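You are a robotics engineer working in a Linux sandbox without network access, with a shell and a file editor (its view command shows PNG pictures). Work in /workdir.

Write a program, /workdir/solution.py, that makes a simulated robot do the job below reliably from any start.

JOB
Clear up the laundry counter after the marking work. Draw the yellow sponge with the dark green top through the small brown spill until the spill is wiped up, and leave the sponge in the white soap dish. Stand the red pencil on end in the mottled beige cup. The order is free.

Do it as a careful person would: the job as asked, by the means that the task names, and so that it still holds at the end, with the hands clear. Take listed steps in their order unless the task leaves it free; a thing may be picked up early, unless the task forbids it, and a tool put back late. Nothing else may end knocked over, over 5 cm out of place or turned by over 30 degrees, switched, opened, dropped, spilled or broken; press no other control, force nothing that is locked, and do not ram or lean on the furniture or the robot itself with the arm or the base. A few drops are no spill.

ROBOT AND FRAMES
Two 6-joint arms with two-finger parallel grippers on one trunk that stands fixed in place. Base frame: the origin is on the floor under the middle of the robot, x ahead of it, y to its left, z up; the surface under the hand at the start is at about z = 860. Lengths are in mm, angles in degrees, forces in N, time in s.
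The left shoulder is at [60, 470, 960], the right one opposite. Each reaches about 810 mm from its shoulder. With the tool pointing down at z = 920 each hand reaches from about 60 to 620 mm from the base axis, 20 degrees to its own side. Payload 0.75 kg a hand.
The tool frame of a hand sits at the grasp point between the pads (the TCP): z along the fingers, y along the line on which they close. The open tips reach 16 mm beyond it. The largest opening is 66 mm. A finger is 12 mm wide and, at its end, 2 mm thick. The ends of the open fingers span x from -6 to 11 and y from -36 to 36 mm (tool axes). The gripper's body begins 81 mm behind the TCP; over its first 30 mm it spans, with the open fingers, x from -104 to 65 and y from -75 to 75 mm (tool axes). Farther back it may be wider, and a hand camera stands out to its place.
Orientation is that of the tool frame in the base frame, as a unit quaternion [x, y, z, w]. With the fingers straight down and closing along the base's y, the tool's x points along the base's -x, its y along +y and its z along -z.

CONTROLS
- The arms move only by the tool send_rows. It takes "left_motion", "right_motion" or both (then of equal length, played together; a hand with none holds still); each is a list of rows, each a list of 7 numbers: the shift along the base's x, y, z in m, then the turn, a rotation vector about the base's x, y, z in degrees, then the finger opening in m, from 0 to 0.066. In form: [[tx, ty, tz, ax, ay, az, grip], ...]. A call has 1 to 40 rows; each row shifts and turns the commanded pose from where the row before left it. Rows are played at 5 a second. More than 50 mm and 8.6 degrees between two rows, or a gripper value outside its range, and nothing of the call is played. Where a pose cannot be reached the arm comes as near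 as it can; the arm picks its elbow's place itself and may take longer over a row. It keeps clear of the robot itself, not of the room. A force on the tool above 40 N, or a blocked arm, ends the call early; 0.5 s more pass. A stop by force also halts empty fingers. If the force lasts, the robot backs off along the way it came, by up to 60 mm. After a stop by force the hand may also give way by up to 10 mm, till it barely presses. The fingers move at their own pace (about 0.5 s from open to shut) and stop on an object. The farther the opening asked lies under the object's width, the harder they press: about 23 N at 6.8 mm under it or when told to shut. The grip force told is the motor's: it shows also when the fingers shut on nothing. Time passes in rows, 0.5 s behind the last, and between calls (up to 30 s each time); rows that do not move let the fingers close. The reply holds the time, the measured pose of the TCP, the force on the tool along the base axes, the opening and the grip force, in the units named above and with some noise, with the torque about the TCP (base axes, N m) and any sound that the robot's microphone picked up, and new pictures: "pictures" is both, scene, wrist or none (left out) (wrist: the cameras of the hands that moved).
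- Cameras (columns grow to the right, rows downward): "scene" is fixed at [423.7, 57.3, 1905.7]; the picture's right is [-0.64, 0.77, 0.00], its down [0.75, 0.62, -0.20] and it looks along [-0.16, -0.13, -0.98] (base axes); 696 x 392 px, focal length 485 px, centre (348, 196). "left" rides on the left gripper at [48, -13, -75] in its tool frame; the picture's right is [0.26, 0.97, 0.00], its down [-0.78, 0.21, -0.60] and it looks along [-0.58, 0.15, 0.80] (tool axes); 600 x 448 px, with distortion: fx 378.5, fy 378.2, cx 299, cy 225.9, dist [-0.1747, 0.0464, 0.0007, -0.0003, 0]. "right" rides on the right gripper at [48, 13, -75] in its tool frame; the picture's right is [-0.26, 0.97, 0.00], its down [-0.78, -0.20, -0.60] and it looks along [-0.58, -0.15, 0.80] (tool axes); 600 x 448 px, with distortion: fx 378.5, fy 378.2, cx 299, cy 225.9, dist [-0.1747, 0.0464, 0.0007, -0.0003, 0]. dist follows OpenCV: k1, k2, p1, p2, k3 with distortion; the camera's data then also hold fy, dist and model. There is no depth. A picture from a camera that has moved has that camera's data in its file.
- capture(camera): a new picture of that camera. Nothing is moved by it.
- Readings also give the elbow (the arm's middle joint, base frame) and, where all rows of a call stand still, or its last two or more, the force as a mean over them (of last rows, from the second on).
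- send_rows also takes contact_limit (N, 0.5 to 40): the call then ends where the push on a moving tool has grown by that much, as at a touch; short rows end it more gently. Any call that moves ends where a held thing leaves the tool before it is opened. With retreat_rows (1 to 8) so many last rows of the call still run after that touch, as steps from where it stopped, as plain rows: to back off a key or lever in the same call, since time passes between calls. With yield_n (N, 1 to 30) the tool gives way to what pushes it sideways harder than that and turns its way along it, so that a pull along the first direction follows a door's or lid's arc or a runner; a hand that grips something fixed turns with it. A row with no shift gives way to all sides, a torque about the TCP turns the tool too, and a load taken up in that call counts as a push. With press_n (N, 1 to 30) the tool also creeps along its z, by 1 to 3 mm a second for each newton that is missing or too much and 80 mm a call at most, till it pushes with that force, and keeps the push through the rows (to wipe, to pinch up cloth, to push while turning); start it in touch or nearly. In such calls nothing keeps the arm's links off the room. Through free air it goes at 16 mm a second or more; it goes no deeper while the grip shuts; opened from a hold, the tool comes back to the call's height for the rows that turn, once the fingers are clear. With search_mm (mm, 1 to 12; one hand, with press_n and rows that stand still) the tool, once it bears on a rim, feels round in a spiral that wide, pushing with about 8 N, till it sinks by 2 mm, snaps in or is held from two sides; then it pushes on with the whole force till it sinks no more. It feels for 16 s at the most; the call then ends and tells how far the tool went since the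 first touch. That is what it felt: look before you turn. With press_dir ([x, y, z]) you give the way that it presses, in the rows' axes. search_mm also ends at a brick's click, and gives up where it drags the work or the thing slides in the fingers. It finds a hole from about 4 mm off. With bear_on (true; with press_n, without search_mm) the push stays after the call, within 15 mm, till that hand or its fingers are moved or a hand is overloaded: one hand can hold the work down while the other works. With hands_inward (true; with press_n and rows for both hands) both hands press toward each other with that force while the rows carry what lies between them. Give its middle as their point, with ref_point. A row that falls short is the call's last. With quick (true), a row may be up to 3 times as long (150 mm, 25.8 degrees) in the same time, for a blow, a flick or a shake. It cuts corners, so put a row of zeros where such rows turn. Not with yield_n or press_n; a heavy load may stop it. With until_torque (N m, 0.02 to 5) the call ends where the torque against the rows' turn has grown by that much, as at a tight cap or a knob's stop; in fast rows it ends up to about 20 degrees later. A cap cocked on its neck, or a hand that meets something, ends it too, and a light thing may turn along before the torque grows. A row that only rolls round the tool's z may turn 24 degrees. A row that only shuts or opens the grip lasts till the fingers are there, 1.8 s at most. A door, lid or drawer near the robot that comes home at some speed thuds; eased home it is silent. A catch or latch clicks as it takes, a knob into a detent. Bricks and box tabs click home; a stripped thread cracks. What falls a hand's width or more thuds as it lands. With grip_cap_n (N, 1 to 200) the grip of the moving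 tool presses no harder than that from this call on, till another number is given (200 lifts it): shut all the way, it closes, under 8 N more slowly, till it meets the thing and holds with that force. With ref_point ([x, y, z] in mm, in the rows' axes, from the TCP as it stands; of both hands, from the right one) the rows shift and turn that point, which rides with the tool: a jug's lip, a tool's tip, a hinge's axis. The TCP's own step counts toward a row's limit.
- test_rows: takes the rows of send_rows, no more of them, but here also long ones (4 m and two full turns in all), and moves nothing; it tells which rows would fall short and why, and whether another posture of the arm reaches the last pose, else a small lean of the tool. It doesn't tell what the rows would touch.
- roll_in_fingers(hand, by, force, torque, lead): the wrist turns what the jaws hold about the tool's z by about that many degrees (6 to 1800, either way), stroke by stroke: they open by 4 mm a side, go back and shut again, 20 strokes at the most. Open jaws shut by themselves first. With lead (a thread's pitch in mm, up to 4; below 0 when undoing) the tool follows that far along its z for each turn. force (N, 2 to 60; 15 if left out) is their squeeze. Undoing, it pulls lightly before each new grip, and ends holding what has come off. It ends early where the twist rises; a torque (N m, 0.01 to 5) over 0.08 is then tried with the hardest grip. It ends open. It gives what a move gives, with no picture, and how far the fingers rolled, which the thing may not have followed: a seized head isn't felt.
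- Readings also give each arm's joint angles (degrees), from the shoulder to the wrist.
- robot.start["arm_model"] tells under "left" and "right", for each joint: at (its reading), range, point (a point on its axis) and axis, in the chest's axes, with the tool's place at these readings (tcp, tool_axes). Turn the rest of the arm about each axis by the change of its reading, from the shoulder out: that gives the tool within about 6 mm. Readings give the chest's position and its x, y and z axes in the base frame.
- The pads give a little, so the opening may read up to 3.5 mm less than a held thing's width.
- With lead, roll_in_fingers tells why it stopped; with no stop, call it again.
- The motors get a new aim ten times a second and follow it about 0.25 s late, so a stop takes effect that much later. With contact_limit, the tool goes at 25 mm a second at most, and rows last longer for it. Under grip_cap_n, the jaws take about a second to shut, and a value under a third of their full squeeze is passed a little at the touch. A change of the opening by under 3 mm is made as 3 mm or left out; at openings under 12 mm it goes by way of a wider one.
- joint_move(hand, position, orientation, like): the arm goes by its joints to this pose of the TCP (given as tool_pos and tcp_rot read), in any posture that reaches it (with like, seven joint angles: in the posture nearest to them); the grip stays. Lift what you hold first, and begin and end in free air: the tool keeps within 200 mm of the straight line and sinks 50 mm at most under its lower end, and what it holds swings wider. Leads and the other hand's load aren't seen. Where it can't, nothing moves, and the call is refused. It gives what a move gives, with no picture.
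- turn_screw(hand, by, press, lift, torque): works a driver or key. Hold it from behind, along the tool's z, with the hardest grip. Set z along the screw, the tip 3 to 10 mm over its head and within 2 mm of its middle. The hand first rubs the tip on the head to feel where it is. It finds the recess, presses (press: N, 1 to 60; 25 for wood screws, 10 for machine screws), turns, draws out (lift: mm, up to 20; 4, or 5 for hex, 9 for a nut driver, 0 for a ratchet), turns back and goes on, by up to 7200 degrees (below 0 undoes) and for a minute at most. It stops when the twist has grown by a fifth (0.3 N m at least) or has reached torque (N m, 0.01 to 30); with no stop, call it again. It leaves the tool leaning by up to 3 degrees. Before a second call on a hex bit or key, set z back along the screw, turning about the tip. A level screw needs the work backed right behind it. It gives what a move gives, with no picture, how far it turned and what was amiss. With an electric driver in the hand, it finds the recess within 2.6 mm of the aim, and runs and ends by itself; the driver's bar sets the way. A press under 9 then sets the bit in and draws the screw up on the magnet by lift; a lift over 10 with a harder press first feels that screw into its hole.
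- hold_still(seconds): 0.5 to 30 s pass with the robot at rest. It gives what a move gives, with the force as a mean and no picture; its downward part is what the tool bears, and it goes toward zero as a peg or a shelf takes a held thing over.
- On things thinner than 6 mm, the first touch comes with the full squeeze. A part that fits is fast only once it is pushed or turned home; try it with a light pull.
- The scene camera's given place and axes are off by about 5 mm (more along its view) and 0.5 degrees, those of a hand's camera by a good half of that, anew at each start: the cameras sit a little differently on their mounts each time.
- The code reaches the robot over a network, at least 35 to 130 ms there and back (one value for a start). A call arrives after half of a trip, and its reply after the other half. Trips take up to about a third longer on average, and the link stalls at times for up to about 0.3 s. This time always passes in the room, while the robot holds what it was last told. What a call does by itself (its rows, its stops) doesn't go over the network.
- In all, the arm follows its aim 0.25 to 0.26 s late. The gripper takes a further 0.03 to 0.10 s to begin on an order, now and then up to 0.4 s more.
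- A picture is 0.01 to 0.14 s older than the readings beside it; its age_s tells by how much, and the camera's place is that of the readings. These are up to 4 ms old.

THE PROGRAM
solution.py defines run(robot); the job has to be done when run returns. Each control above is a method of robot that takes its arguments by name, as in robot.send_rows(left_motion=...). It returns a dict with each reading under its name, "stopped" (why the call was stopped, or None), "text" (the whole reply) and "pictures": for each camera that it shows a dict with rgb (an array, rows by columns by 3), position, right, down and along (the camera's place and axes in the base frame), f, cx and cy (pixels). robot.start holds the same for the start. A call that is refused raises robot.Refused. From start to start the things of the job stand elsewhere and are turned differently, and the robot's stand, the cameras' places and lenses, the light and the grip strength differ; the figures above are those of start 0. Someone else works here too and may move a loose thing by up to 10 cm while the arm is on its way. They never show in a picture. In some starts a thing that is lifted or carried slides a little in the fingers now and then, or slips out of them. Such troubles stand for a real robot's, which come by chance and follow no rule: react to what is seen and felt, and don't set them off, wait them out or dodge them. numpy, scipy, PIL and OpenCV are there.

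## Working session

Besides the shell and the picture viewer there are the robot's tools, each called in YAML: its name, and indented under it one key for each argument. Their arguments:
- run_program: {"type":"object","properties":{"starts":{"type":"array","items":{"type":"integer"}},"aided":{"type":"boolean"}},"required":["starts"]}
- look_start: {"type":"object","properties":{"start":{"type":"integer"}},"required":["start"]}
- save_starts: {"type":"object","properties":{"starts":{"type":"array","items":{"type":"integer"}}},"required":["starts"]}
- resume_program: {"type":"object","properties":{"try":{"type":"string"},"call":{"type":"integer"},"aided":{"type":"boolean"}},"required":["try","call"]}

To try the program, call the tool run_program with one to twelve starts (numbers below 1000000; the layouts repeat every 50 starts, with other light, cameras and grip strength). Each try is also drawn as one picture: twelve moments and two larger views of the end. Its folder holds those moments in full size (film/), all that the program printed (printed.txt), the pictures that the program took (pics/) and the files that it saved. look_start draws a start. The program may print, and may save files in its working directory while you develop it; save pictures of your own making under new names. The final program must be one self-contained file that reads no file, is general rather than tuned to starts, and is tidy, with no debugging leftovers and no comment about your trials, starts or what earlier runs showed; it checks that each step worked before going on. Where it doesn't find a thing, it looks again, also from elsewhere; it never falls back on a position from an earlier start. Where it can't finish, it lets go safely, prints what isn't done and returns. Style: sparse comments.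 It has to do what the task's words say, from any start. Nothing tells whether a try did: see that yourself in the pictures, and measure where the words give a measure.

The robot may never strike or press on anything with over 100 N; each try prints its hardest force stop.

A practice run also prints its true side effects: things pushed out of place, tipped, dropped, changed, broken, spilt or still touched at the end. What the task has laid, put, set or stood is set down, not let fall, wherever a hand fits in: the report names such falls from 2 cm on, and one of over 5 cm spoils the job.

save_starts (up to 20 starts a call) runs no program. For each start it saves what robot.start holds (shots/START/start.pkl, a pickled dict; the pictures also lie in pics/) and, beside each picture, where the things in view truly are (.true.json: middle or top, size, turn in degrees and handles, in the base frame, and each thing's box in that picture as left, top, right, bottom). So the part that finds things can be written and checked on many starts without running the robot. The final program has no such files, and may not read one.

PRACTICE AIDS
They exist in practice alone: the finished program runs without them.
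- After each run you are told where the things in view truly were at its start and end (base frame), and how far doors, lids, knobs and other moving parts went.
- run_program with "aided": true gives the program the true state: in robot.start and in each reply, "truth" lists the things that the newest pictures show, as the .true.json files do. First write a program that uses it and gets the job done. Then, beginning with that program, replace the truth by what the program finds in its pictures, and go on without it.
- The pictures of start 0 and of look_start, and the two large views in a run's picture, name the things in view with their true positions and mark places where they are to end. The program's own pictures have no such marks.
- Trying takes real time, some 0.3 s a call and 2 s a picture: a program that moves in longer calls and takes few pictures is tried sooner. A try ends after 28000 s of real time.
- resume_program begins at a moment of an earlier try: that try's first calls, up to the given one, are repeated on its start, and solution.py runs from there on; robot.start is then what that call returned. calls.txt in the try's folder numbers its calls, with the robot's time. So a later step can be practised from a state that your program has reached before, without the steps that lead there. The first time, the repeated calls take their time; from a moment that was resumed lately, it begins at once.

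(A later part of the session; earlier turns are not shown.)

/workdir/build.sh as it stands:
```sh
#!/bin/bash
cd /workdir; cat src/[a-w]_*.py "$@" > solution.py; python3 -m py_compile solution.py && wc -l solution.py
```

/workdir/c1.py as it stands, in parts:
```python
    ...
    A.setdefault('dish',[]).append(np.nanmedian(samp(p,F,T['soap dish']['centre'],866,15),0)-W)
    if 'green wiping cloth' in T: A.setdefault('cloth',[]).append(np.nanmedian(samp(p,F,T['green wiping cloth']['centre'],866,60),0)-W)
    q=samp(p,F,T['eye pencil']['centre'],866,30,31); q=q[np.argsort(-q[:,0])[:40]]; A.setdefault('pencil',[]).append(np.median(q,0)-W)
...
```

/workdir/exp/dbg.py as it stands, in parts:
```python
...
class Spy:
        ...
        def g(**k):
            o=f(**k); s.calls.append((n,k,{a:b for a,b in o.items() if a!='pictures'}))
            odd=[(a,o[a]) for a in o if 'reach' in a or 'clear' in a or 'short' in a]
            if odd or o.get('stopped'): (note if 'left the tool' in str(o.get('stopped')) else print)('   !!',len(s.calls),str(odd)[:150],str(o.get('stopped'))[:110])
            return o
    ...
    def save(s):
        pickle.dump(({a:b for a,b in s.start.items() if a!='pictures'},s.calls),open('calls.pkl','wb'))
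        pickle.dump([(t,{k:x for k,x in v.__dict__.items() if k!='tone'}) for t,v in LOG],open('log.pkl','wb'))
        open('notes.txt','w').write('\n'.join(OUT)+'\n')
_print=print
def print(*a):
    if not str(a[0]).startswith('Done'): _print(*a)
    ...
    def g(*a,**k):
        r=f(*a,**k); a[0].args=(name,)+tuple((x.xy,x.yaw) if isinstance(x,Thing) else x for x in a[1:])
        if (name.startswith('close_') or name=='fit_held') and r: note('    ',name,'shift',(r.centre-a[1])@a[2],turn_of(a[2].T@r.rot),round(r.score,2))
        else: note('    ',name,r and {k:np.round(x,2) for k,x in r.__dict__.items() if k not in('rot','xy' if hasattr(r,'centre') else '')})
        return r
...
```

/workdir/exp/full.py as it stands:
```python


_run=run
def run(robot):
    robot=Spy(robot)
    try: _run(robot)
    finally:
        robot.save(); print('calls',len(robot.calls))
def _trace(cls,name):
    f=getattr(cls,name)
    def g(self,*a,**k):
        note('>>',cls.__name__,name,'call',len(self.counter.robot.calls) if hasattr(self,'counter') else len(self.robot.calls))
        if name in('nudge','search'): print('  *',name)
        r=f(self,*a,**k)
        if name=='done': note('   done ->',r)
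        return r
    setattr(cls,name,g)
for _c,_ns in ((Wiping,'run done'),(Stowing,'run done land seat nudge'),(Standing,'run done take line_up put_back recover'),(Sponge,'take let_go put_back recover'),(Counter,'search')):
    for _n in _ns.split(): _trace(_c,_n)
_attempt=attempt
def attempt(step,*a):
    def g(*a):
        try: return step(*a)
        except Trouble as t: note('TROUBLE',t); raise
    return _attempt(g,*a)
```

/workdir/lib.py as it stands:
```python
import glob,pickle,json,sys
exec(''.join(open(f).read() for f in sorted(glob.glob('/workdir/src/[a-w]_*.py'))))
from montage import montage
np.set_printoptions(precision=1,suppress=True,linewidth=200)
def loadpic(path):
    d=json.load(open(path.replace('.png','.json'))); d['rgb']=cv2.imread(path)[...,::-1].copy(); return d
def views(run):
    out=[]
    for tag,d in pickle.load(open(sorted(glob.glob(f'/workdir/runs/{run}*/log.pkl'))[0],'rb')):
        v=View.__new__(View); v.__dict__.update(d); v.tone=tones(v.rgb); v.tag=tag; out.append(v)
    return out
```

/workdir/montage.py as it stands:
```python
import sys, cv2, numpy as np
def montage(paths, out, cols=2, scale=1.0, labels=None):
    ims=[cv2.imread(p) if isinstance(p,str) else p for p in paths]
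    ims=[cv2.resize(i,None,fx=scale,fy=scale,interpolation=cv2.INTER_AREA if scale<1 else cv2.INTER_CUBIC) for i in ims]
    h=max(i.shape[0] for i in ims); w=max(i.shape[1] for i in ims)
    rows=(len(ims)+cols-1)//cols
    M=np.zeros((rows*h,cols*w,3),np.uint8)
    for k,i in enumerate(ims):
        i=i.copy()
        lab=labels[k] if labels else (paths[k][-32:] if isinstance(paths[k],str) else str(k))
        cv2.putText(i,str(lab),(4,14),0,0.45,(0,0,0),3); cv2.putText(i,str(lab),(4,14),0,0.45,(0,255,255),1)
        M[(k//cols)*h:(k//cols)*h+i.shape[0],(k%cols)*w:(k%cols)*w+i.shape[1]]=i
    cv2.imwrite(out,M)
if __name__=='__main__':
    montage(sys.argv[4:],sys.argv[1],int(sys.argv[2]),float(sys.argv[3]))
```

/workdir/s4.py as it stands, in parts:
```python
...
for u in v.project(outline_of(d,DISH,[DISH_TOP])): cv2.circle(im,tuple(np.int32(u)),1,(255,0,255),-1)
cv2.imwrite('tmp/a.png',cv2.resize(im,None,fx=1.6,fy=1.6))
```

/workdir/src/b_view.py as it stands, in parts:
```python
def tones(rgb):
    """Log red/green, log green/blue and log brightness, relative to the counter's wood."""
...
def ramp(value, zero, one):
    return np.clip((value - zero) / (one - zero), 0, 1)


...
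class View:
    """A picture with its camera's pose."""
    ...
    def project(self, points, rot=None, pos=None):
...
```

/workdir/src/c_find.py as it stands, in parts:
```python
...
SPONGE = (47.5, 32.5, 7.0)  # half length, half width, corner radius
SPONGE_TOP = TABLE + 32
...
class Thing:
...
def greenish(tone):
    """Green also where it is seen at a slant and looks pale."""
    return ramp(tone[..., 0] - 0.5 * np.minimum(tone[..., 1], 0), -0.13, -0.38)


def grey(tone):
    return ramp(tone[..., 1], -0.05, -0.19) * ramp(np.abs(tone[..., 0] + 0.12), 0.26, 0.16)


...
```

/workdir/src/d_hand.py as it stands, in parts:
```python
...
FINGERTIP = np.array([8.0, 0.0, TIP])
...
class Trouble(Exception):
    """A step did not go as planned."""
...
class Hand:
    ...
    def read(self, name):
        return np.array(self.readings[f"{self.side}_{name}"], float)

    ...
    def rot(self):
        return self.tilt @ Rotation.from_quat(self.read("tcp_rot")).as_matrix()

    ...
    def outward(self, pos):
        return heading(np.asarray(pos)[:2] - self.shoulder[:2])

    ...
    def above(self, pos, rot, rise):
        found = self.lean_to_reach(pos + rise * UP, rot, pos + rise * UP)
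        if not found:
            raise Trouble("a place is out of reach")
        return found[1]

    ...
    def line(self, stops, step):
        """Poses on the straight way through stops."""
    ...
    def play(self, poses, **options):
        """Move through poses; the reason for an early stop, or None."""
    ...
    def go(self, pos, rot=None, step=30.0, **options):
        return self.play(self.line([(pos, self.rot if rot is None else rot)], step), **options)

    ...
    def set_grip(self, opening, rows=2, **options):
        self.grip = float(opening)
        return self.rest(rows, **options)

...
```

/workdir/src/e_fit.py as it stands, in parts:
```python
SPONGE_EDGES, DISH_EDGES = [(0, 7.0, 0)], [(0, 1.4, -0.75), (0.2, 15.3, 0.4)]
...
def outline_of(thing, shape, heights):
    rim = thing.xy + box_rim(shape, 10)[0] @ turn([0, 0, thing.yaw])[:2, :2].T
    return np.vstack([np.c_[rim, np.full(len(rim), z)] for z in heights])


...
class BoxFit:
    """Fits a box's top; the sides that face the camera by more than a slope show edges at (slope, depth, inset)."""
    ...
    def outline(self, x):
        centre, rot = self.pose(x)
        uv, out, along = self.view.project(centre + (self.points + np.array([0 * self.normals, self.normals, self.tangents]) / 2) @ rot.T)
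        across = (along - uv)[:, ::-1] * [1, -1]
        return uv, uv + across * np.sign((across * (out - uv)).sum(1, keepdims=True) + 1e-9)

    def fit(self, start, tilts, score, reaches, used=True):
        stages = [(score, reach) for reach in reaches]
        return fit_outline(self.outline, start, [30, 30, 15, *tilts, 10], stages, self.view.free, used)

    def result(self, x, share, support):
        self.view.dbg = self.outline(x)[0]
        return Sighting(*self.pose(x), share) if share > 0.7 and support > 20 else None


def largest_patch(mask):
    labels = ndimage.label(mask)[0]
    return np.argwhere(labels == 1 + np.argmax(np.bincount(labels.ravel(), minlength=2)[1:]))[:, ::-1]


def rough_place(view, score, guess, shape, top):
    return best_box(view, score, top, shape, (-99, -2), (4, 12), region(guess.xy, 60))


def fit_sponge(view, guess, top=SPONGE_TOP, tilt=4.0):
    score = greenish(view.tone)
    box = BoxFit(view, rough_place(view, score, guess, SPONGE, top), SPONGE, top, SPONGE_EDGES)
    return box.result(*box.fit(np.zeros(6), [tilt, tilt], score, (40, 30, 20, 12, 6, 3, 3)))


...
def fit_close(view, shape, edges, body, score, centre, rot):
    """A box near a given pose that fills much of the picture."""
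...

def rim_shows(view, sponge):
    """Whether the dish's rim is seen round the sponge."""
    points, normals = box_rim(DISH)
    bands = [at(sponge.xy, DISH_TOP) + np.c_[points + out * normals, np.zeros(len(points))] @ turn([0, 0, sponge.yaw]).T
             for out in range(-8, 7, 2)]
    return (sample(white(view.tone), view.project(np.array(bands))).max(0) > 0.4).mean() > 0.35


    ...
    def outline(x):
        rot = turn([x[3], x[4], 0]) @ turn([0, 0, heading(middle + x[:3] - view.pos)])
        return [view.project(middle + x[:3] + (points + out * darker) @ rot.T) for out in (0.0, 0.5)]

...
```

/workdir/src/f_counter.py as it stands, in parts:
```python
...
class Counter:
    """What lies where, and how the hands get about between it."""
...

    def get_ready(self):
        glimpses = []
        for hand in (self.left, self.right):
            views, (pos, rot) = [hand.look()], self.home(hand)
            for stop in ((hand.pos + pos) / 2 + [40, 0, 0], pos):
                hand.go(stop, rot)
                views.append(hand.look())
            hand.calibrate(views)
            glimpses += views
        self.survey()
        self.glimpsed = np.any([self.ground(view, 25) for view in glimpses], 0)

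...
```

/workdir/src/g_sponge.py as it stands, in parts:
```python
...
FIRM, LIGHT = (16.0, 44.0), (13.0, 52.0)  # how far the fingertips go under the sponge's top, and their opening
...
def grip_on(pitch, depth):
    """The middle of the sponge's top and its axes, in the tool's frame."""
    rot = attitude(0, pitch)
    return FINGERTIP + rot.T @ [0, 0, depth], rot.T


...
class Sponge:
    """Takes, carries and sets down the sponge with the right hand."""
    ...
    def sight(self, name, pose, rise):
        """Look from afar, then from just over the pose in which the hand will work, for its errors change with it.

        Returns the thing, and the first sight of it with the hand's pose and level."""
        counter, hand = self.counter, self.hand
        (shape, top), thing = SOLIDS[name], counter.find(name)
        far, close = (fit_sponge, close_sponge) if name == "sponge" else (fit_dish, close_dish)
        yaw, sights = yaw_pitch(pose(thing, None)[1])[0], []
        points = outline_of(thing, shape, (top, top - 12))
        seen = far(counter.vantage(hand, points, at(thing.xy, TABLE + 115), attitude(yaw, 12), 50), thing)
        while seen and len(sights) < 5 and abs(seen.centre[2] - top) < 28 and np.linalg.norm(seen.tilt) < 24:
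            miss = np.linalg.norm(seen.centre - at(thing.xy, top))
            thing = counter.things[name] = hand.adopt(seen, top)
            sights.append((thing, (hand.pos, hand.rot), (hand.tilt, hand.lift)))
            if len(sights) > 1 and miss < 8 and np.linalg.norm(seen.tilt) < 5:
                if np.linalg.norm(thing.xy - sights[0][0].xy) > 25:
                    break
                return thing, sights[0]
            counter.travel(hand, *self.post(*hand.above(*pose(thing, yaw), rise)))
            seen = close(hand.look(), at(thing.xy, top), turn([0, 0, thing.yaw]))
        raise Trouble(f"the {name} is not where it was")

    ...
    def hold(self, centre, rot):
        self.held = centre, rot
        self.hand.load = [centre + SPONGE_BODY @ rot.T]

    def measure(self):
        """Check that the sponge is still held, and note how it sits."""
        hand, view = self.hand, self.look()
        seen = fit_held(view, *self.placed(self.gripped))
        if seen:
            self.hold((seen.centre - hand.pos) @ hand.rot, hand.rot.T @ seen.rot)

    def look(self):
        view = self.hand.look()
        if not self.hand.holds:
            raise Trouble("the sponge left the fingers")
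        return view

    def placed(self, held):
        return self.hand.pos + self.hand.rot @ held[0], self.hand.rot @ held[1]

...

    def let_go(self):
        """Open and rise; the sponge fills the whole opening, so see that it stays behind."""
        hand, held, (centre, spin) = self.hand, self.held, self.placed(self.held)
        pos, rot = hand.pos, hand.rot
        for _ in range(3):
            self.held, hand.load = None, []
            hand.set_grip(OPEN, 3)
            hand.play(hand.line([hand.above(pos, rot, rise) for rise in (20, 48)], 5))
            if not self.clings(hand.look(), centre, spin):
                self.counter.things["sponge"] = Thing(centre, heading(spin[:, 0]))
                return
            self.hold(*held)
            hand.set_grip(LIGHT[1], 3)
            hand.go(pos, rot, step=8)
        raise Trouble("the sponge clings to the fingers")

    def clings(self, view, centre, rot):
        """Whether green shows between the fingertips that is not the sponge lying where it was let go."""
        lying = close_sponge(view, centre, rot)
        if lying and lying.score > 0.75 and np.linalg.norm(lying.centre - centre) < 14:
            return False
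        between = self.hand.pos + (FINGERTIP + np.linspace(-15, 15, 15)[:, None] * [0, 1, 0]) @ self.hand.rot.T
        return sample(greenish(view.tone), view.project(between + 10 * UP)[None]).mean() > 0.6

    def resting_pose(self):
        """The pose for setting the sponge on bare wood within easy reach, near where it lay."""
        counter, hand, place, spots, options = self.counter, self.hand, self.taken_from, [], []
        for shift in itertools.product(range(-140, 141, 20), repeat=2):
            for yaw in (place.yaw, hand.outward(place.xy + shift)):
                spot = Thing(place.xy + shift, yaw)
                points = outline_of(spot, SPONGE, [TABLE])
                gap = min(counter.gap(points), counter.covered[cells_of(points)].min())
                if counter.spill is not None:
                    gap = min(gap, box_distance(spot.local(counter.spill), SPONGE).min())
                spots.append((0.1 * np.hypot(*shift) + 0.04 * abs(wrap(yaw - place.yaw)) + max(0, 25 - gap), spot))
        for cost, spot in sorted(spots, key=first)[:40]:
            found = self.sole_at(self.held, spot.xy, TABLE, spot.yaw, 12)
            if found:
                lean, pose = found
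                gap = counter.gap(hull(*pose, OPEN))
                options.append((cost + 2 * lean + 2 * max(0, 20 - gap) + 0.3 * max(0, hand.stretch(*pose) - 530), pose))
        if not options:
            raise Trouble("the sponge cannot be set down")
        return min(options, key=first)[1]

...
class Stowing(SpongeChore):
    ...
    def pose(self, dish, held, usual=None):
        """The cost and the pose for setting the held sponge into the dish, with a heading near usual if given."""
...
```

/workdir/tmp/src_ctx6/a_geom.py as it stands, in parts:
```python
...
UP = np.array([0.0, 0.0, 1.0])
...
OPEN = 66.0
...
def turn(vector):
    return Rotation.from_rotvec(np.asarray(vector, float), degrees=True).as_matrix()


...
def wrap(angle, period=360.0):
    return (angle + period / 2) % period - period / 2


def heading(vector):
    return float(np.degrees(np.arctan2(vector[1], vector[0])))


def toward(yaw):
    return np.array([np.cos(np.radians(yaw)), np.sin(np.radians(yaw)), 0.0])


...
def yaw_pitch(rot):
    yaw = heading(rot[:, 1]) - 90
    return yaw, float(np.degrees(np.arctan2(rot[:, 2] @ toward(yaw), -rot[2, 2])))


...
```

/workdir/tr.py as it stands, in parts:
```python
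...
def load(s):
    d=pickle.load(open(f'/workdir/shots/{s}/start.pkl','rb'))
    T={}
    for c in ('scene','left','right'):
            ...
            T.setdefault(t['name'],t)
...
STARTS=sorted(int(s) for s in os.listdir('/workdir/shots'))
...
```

View /workdir/tmp/m.png

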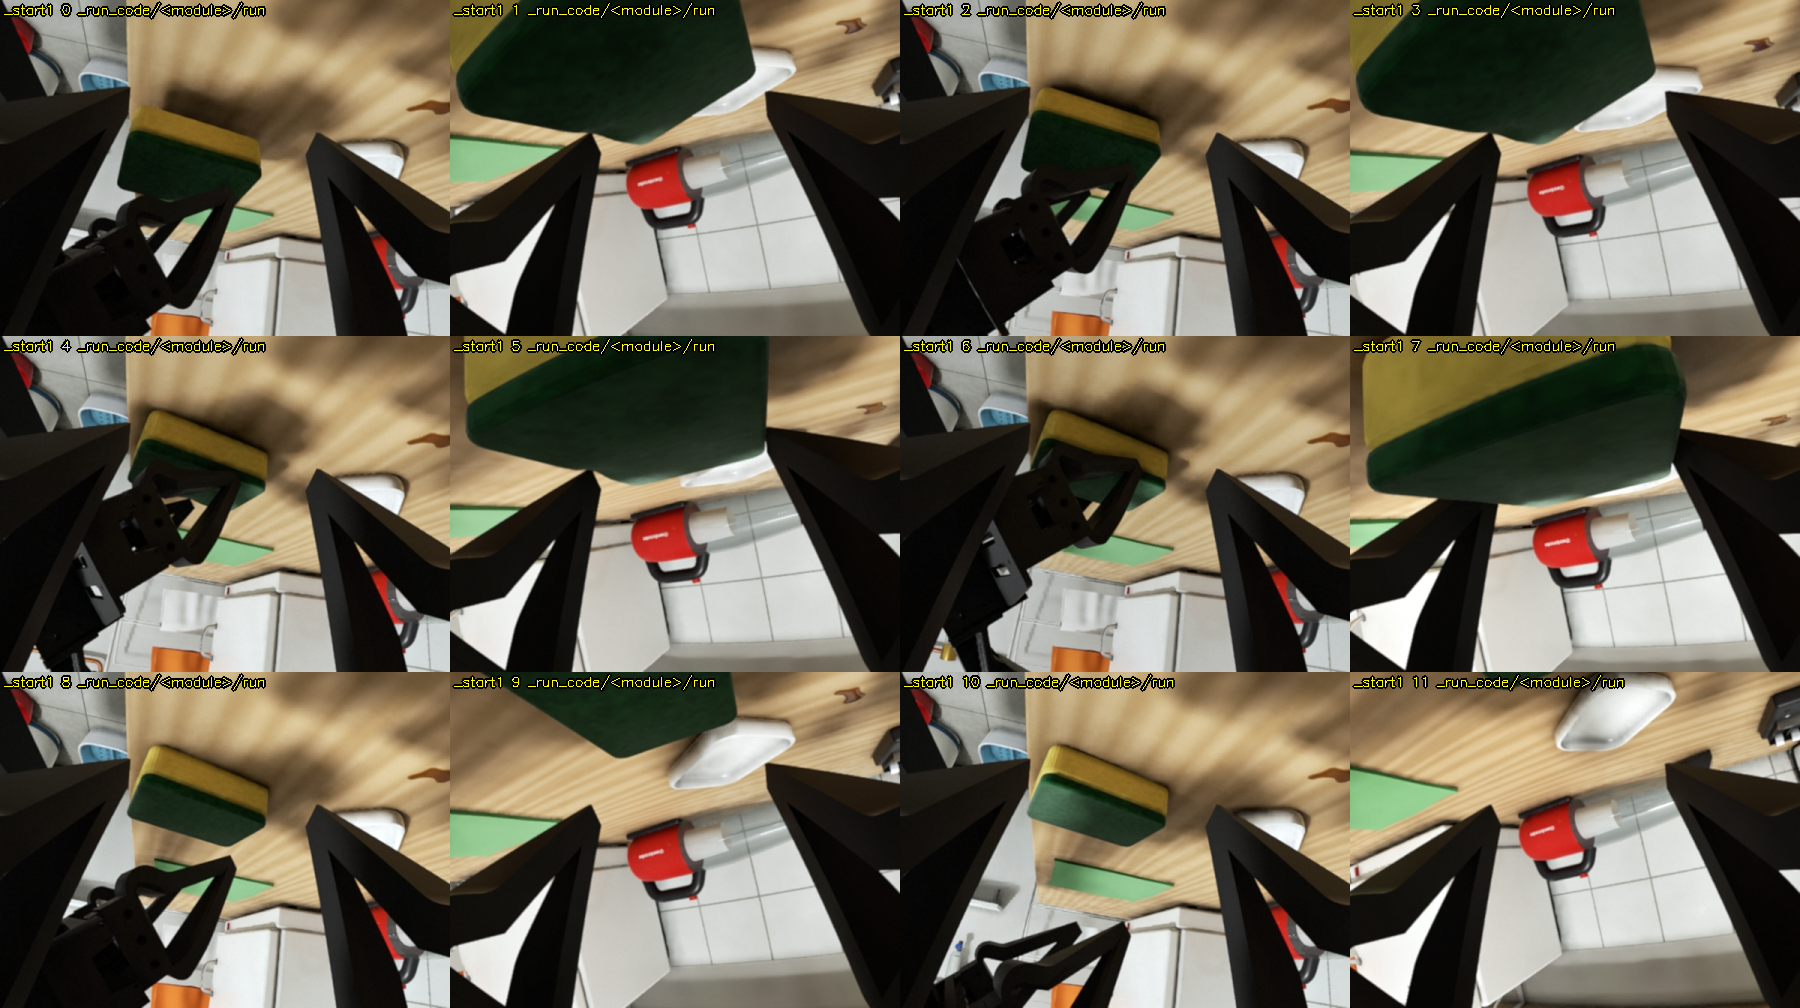

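```bash
cd /workdir; cat > g1.py <<'E'
from lib import *
import os
from tr import *
S=[];Cl=[]
for r in sorted(glob.glob('runs/02[3-8]*/log.pkl')):
    if not os.path.exists(r[:-7]+'notes.txt'): continue
    s=int(r.split('start')[1].split('/')[0]); T=load(s)[1]
    log=pickle.load(open(r,'rb'))
    cl=np.array([412.,-422]) if T['sponge'] is None else None
    cloth=T.get('green wiping cloth')
    for k,(tag,d) in enumerate(log):
        if d.get('side')!='right': continue
        v=View.__new__(View); v.__dict__.update(d); v.tone=tones(v.rgb); g=greenish(v.tone)*v.free
        a=d.get('args',[''])[0]; inside=np.zeros(g.shape,np.uint8)
        if a in('fit_sponge','close_sponge','fit_held') and 'dbg' in d and 'let_go' not in tag and r[5:15]!='028_start1' and r[5:16]!='024_start10':
            cv2.fillConvexPoly(inside,cv2.convexHull(np.int32(np.clip(d['dbg'],-2000,2000))),1)
            m=(cv2.erode(inside,np.ones((25,25)))>0)&(v.free>0)
            if m.sum()>2000 and g[m].mean()>0.7: S.append((r[5:-8],k,v.tone[m][::40]))
        if cloth is not None and (inside.any() or a=='fit_dish' or 'get_ready' in tag):
            c=np.array(cloth['centre'])
            m=np.zeros(g.shape,np.uint8); p=c+np.array([[70,70,0],[-70,70,0],[-70,-70,0],[70,-70,0]])
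            if ((p-v.pos)@v.rot[:,2]).min()<50: continue
            cv2.fillConvexPoly(m,np.int32(v.project(p)),1)
            m=(m>0)&(cv2.dilate(inside,np.ones((41,41)))==0)&(g>0.5)
            if m.sum()>300: Cl.append((r[5:-8],k,v.tone[m][::10]))
pickle.dump((S,Cl),open('tmp/greens.pkl','wb')); print(len(S),len(Cl))
im=np.full((700,1400,3),255,np.uint8)
for L,col in((S,(0,0,255)),(Cl,(255,0,0))):
    for _,_,t in L:
        t=t[np.random.randint(len(t),size=60)]
        for a,b,c in t:
            cv2.circle(im,(int(700+(a+b)*400),int(100-c*160)),1,col,-1); cv2.circle(im,(int(1400+a*400),int(450-b*400)),1,col,-1)
for x in np.arange(-1.6,0.1,0.2): cv2.putText(im,'%.1f'%x,(int(700+x*400),690),0,0.4,(0,0,0));cv2.putText(im,'%.1f'%x,(int(1400+x*400),690),0,0.4,(0,0,0))
for y in np.arange(-3.5,0.6,0.5): cv2.putText(im,'%.1f'%y,(0,int(100-y*160)),0,0.4,(0,0,0))
for y in np.arange(-.4,1,0.2): cv2.putText(im,'%.1f'%y,(740,int(450-y*400)),0,0.4,(0,0,0))
cv2.imwrite('tmp/a.png',im)
E
python g1.py
```

```text
100 45
```

View /workdir/tmp/a.png

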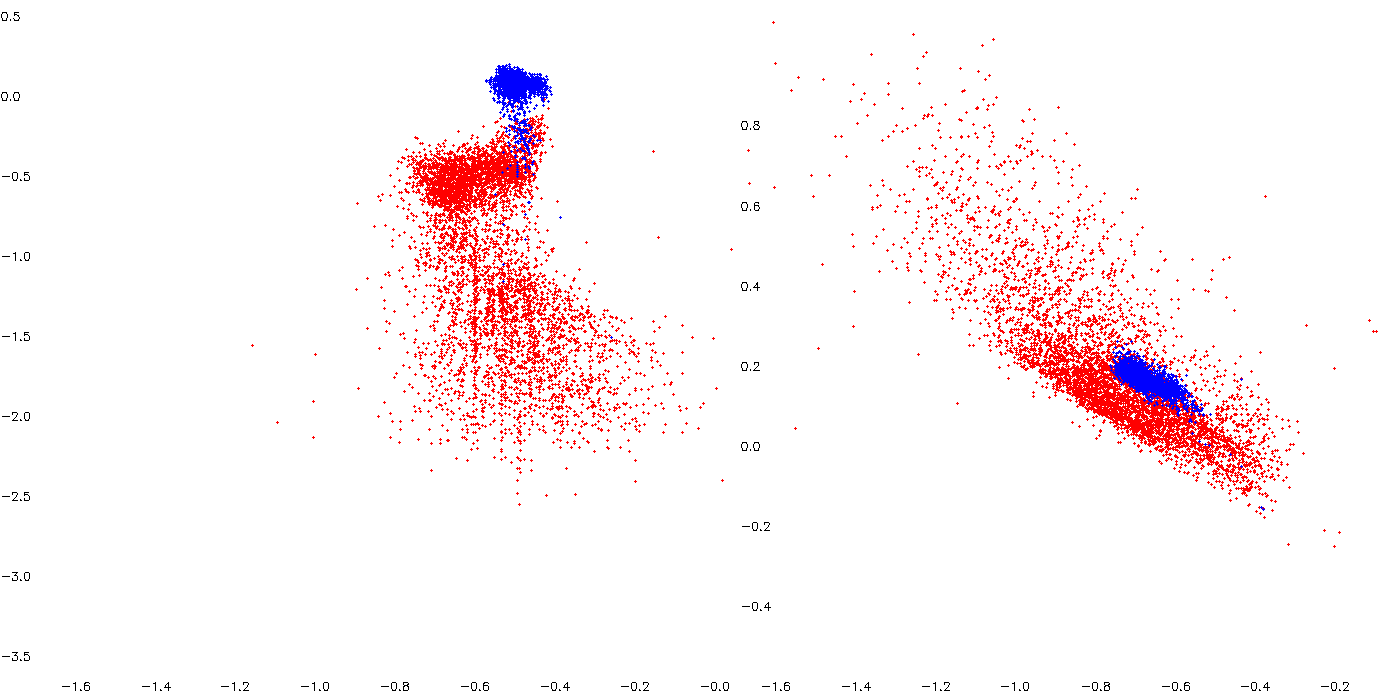

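```bash
cd /workdir && python - <<'E'
import pickle,numpy as np
S,Cl=pickle.load(open('tmp/greens.pkl','rb'))
for k,cap in ((0,1),(1,.25),(1.5,.25),(2,.25),(3,.25),(2,.2),(3,.2)):
    f=lambda t:t[:,2]+k*np.minimum(t[:,1],cap)
    s=np.array([np.percentile(f(t),95) for _,_,t in S]); c=np.array([np.percentile(f(t),[10,50]) for _,_,t in Cl])
    print(k,cap,'sponge p95: med %.2f p90 %.2f max %.2f'%(np.median(s),np.percentile(s,90),s.max()),' cloth p10: med %.2f p10 %.2f min %.2f | p50 min %.2f'%(np.median(c[:,0]),np.percentile(c[:,0],10),c[:,0].min(),c[:,1].min()))
E
```

```text
0 1 sponge p95: med -0.38 p90 -0.19 max -0.09  cloth p10: med 0.07 p10 -0.15 min -0.45 | p50 min -0.30
1 0.25 sponge p95: med -0.24 p90 -0.16 max -0.12  cloth p10: med 0.23 p10 0.06 min -0.22 | p50 min -0.09
1.5 0.25 sponge p95: med -0.14 p90 -0.08 max -0.02  cloth p10: med 0.32 p10 0.13 min -0.10 | p50 min 0.02
2 0.25 sponge p95: med -0.05 p90 0.03 max 0.11  cloth p10: med 0.41 p10 0.20 min -0.00 | p50 min 0.13
3 0.25 sponge p95: med 0.16 p90 0.25 max 0.35  cloth p10: med 0.59 p10 0.37 min 0.03 | p50 min 0.35
2 0.2 sponge p95: med -0.09 p90 -0.01 max 0.05  cloth p10: med 0.41 p10 0.19 min -0.05 | p50 min 0.09
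3 0.2 sponge p95: med 0.09 p90 0.19 max 0.25  cloth p10: med 0.58 p10 0.36 min 0.03 | p50 min 0.29
```

```bash
cd /workdir && python - <<'E'
def sub(f,a,b,n=1):
    s=open(f).read(); assert s.count(a)>=1,(f,a); open(f,'w').write(s.replace(a,b) if n==0 else s.replace(a,b,n))
sub('src/c_find.py','''    """Green also where it is seen at a slant and looks pale."""
    return ramp(tone[..., 0] - 0.5 * np.minimum(tone[..., 1], 0), -0.13, -0.38)
''','''    """Dark green, also where it is seen at a slant and looks pale."""
    return (ramp(tone[..., 0] - 0.5 * np.minimum(tone[..., 1], 0), -0.13, -0.38)
            * ramp(tone[..., 2] + 1.5 * np.minimum(tone[..., 1], 0.25), 0.14, -0.04))
''')
E
cat > g2.py <<'E'
from lib import *
import os
def stray(view,centre,rot):
    bounds=outline_of(Thing((0,0)),np.add(SPONGE,10),[-10.,8.])
    hullp=cv2.convexHull(np.int32(view.project(centre+bounds@rot.T)))
    inside=cv2.fillConvexPoly(np.zeros_like(view.free),hullp,1.0)
    uv=largest_patch(ndimage.binary_opening(greenish(view.tone)*view.free>0.5,iterations=3))
    return (1-inside[uv[:,1],uv[:,0]]).sum(),len(uv)
for r in sorted(glob.glob('runs/02[3-9]*/log.pkl')):
    if not os.path.exists(r[:-7]+'notes.txt'): continue
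    out=[]
    for k,(tag,d) in enumerate(pickle.load(open(r,'rb'))):
        if tag.endswith('let_go'):
            v=View.__new__(View); v.__dict__.update(d); v.tone=tones(v.rgb)
            if 'args' in d and d['args'][0]=='close_sponge': c,R=d['args'][1:3]
            else:
                y,p=yaw_pitch(v.tool[1]); c=v.tool[0]+v.tool[1]@FINGERTIP-(48-15)*UP; R=turn([0,0,y])
            a,n=stray(v,c,R); out.append(f'{k}:{a/1000:.0f}/{n/1000:.0f}')
    print(r[5:-8],*out)
E
python g2.py; cat > g3.py <<'E'
from lib import *
V=views('028_start1'); ims=[]
for k in(15,17):
    v=V[k]; f=fit_sponge(v,Thing(*v.args[1])); print(f and (f.centre,f.yaw,f.tilt,f.score))
for k in (15,13,12): ims.append(np.uint8(np.dstack([greenish(V[k].tone)]*3)*255))
v=views('024_start6')[20]; ims+=[v.rgb[...,::-1].copy(),np.uint8(np.dstack([greenish(v.tone)]*3)*255)]
v=views('024_start25')[21]; ims+=[np.uint8(np.dstack([greenish(v.tone)]*3)*255)]
montage(ims,'tmp/m.png',3,0.7,['']*6)
E
python g3.py
```

```text
023_start0 10:0/34 19:0/23
023_start1 10:0/19 17:0/21 24:0/23 36:0/21
023_start16 10:0/16 17:0/19 26:0/16
023_start25 10:0/29 25:0/13
023_start29 10:1/31 11:0/25 20:0/18
023_start37 10:0/20 19:0/20
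023_start4 10:0/33 19:0/21
023_start7 10:0/39 19:0/32
024_start1 13:0/23 20:0/29 29:35/78 30:28/69 31:30/69 32:0/23
024_start10
024_start11 13:0/26 22:0/26
024_start13 13:0/34 22:0/28
024_start14 13:0/34 22:0/27
024_start15 13:0/33 22:36/85 23:30/79 24:32/80 25:33/82
024_start25 13:1/40 22:42/81 23:38/76 24:35/67 25:34/63
024_start35 13:0/26 28:0/24
024_start6 13:1/38 22:0/19
024_start8 13:0/19 22:0/24
025_start1 52:0/15
025_start25
025_start7
027_start11 45:0/24
027_start16 46:0/20
027_start24 45:0/14
027_start4 51:0/24
028_start1 13:18/58
028_start10 13:0/31 24:0/29
028_start15 13:0/33 24:0/25
028_start24 14:0/30
028_start25 13:0/34 25:0/11
028_start29 13:0/32 24:0/20
029_start1
None
None
```

View /workdir/tmp/m.png

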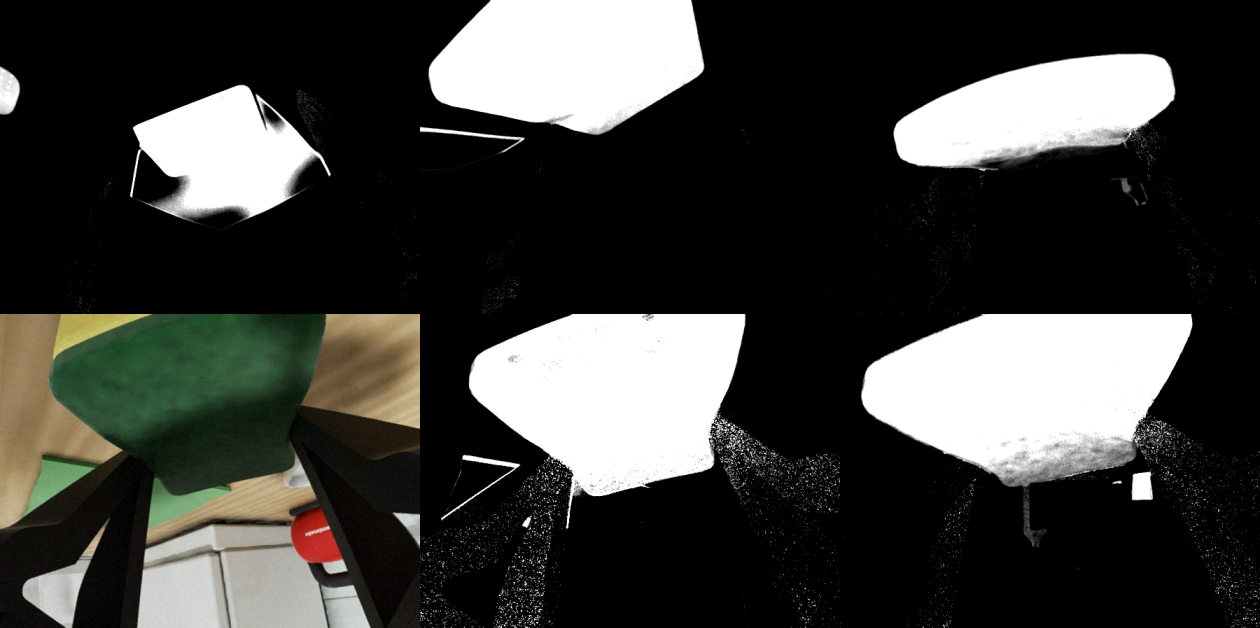

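```bash
cd /workdir && cat > g3.py <<'E'
from lib import *
V=views('028_start1'); ims=[]
for k in(15,17,19):
    v=V[k]; t=v.tone; g=Thing(*v.args[1])
    hue=ramp(t[..., 0] - 0.5 * np.minimum(t[..., 1], 0), -0.13, -0.38)
    for nm,score in (('a',hue*ramp(t[...,2],0.3,-1.7)),('b',hue*ramp(t[...,2]+t[...,0]+t[...,1]*2.5,0.1,-0.9)),('c',hue*ramp(t[...,2]+3*(t[...,0]+t[...,1]),-1.6,-2.6))):
        for place in (g,rough_place(v,score,g,SPONGE,SPONGE_TOP)):
            box=BoxFit(v,place,SPONGE,SPONGE_TOP,SPONGE_EDGES); x,sh,su=box.fit(np.zeros(6),[4,4],score,(40,30,20,12,6,3,3))
            print(k,nm,place.xy,place.yaw,box.pose(x)[0],x[3:],round(sh,2),round(su))
        if k==15:
            im=np.uint8(np.dstack([score]*3)*255)
            for u in box.outline(x)[0]: cv2.circle(im,tuple(np.int32(u)),1,(255,0,255),-1)
            ims.append(im)
montage(ims,'tmp/m.png',3,0.8,['']*6)
E
python g3.py
```

```text
15 a [ 390. -340.] 150.0 [ 404.9 -341.5  892.5] [ 1.7 -0.8 32.1] 0.19 9
15 a [ 382. -364.] 66.0 [ 385.4 -367.7  888.6] [ 3.  -2.   3.2] 1.0 36
15 b [ 390. -340.] 150.0 [ 410.7 -361.7  879. ] [ 2.3 -0.7  9.6] 0.46 29
15 b [ 380. -364.] 66.0 [ 385.5 -367.7  889.3] [ 2.6 -1.4  3.4] 0.98 48
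15 c [ 390. -340.] 150.0 [ 417.3 -366.3  859. ] [13.2 -4.   8.9] 0.68 46
15 c [ 382. -364.] 72.0 [ 386.8 -369.3  887.3] [ 3.7 -1.7 -2.2] 0.99 59
17 a [ 390. -340.] 150.0 [ 405.2 -341.   893. ] [ 1.6 -0.9 31.5] 0.2 10
17 a [ 382. -364.] 66.0 [ 385.7 -368.2  888.7] [ 2.8 -1.7  3.3] 0.99 33
17 b [ 390. -340.] 150.0 [ 416.  -365.4  861.8] [12.  -3.7  8.9] 0.66 36
17 b [ 382. -364.] 66.0 [ 385.7 -368.3  889.5] [ 2.6 -1.1  3.6] 0.93 44
17 c [ 390. -340.] 150.0 [ 417.1 -366.8  859.5] [13.2 -4.3  8.8] 0.68 46
17 c [ 382. -366.] 72.0 [ 387.1 -369.6  887.5] [ 3.6 -1.8 -2.3] 0.98 58
19 a [ 390. -340.] 150.0 [ 404.5 -341.5  891.8] [ 1.7 -0.8 31.5] 0.2 10
19 a [ 382. -364.] 66.0 [ 385.5 -368.3  888.5] [ 2.8 -1.8  3.2] 1.0 34
19 b [ 390. -340.] 150.0 [ 415.6 -365.2  862.7] [11.5 -3.5  8.9] 0.61 34
19 b [ 380. -364.] 66.0 [ 385.6 -368.3  889.2] [ 2.5 -1.2  3.4] 0.93 45
19 c [ 390. -340.] 150.0 [ 416.5 -366.6  860.2] [13.4 -4.3  8.7] 0.66 45
19 c [ 382. -364.] 72.0 [ 386.8 -369.5  887.6] [ 3.7 -1.6 -2.3] 0.99 58
```

View /workdir/tmp/m.png

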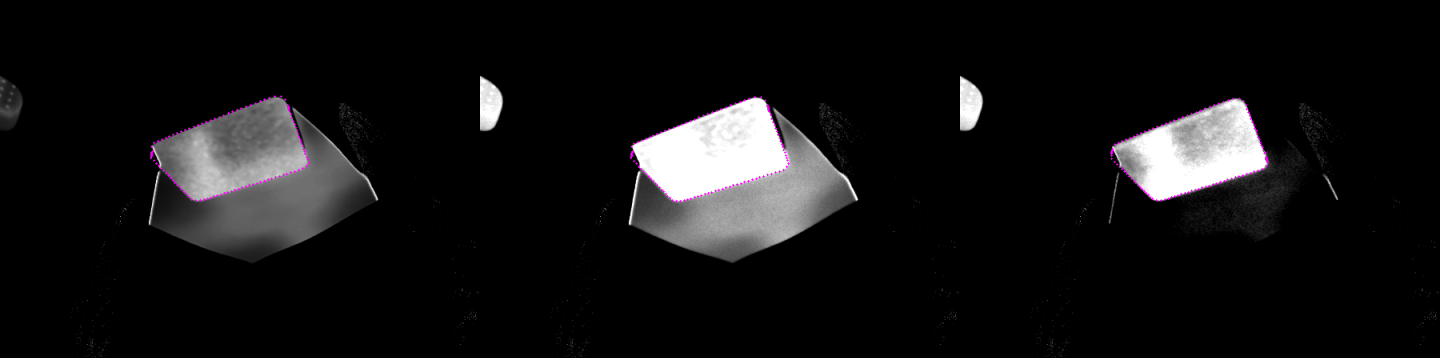

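```bash
cd /workdir && python - <<'E'
def sub(f,a,b,n=1):
    s=open(f).read(); assert s.count(a)>=1,(f,a); open(f,'w').write(s.replace(a,b) if n==0 else s.replace(a,b,n))
sub('src/c_find.py','def grey(tone):','''def deep_green(tone):
    """Tells the sponge from a green cloth in shadow."""
    return greenish(tone) * ramp(tone[..., 2] + 3 * (tone[..., 0] + tone[..., 1]), -1.6, -2.6)


def grey(tone):''')
e='src/e_fit.py'
sub(e,'''    score = greenish(view.tone)
    box = BoxFit(view, rough_place(view, score, guess, SPONGE, top), SPONGE, top, SPONGE_EDGES)
    return box.result(*box.fit(np.zeros(6), [tilt, tilt], score, (40, 30, 20, 12, 6, 3, 3)))
''','''    def fit(score):
        box = BoxFit(view, rough_place(view, score, guess, SPONGE, top), SPONGE, top, SPONGE_EDGES)
        return box.result(*box.fit(np.zeros(6), [tilt, tilt], score, (40, 30, 20, 12, 6, 3, 3)))

    return fit(greenish(view.tone)) or fit(deep_green(view.tone))
''')
sub(e,'''    score = greenish(view.tone)
    return fit_close(view, SPONGE, SPONGE_EDGES, score, score, centre, rot)
''','''    def fit(score):
        return fit_close(view, SPONGE, SPONGE_EDGES, score, score, centre, rot)

    return fit(greenish(view.tone)) or fit(deep_green(view.tone))
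''')
sub(e,'def rim_shows','''def stays_behind(view, centre, rot):
    """Whether the green keeps within the outline of a sponge that lies at a given pose."""
    bounds = centre + outline_of(Thing((0, 0)), np.add(SPONGE, 10), (-10.0, 8.0)) @ rot.T
    inside = cv2.fillConvexPoly(np.zeros_like(view.free), cv2.convexHull(np.int32(view.project(bounds))), 1.0)
    uv = largest_patch(ndimage.binary_opening(greenish(view.tone) * view.free > 0.5, iterations=3))
    return (1 - inside[uv[:, 1], uv[:, 0]]).sum() < 0.025 * inside.size


def rim_shows''')
g='src/g_sponge.py'
s=open(g).read()
a=s.index('    def let_go(self'); b=s.index('    def resting_pose(self')
s=s[:a]+'''    def let_go(self):
        """Open and rise; the sponge fills the whole opening, so see that it stays behind."""
        hand, held, (centre, spin) = self.hand, self.held, self.placed(self.held)
        pos, rot = hand.pos, hand.rot
        self.held, hand.load = None, []
        hand.set_grip(OPEN, 3)
        for deeper in (0, 3, 0):
            hand.play(hand.line([hand.above(pos, rot, rise) for rise in (20, 48)], 5))
            if stays_behind(hand.look(), centre, spin):
                self.counter.things["sponge"] = Thing(centre, heading(spin[:, 0]))
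                return
            hand.go(pos - deeper * UP, rot, step=8)
        hand.set_grip(LIGHT[1], 3)
        self.hold(*held)
        raise Trouble("the sponge clings to the fingers")

'''+s[b:]
open(g,'w').write(s)
E
cat > p2.py <<'E'
from lib import *
from tr import *
class R:
    def __init__(s,d): s.start=d
def one(s):
    d,T=load(s); C=Counter(R(d)); S=Sponge(C); St=Stowing(S); D=T['soap dish']; rng=np.random.default_rng(s); out=[]
    for k in range(13):
        a=rng.uniform(0,360); r=0 if k==0 else rng.uniform(55,100); xy=np.array(D['centre'][:2])+r*toward(a)[:2]
        if xy[0]>700: continue
        o=toward(C.right.outward(xy))[:2]; res=[]
        for pull in (0,20,35):
            res.append(min(St.pose(Thing(xy-pull*o,D['yaw']),grip_on(p,13))[0] for p in (48,)))
        out.append((s,k,*xy,abs(wrap(D['yaw']-C.right.outward(xy),180)),np.linalg.norm(xy-[60,-470]),*res))
    return out
if __name__=='__main__':
    import multiprocessing as mp
    with mp.Pool(2) as P: A=np.array(sum(P.map(one,STARTS),[]))
    B=A[A[:,1]==0]; M=A[A[:,1]>0]
    print('unmoved',np.sort(B[:,6]).round()); print('dist',np.sort(B[:,5]).round())
    for j,n in((6,0),(7,20),(8,35)): print('pull',n,'>24:',(M[:,j]>27).mean().round(3),'inf',np.isinf(M[:,j]).mean().round(3))
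    print(M[np.isinf(M[:,6])][:,2:].round())
E
python p2.py; grep -h -o "soap dish middle \[[^]]*\]" -r runs/*/printed.txt 2>/dev/null | head -3; grep -c . runs/028_start24/printed.txt
```

```text
unmoved [ 0.  0.  1.  1.  1.  1.  1.  1.  1.  1.  1.  1.  1.  1.  1.  1.  1.  1.  2.  2.  2.  2.  2.  2.  2.  2.  2.  2.  2.  4.  6.  6.  6. 10. 12. 16. 18. 19. 23. 27.]
dist [439. 465. 468. 484. 493. 496. 531. 532. 536. 546. 551. 556. 557. 561. 564. 572. 574. 574. 584. 588. 592. 595. 604. 606. 606. 608. 608. 613. 615. 621. 622. 622. 623. 635. 636. 636. 637. 645. 662.
 692.]
pull 0 >24: 0.069 inf 0.043
pull 20 >24: 0.039 inf 0.026
pull 35 >24: 0.028 inf 0.015
[[ 696. -231.   89.  680.   inf   inf   inf]
 [ 689. -276.   85.  658.   inf   31.   27.]
 [ 699. -238.   88.  679.   inf   inf   35.]
 [ 691. -222.   89.  678.   inf   inf   inf]
 [ 647. -156.   84.  666.   inf   31.   27.]
 [ 666. -180.   86.  671.   inf   inf   31.]
 [ 637.  -93.   84.  689.   inf   inf   35.]
 [ 542.  -19.   86.  660.   inf   31.   27.]
 [ 647. -120.   82.  683.   inf   inf   30.]
 [ 655.  -93.   86.  704.   inf   inf   inf]
 [ 626.  -49.   81.  705.   inf   inf   inf]
 [ 640. -160.   90.  657.   inf   35.   31.]
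 [ 663. -163.   89.  676.   inf   inf   35.]
 [ 635.  -75.   84.  697.   inf   inf   inf]
 [ 544. -330.    1.  504.   inf   inf   inf]
 [ 666.  -79.   58.  721.   inf   26.   22.]
 [ 650. -134.   75.  679.   inf   30.   22.]
 [ 651.  -47.   56.  727.   inf   26.   22.]
 [ 684. -147.   69.  703.   inf   30.   26.]
 [ 648.  -70.   62.  711.   inf   26.   22.]]
8
```

```bash
cd /workdir
./build.sh exp/dbg.py exp/full.py && python -c "import solution"
```

```text
1858 solution.py
```

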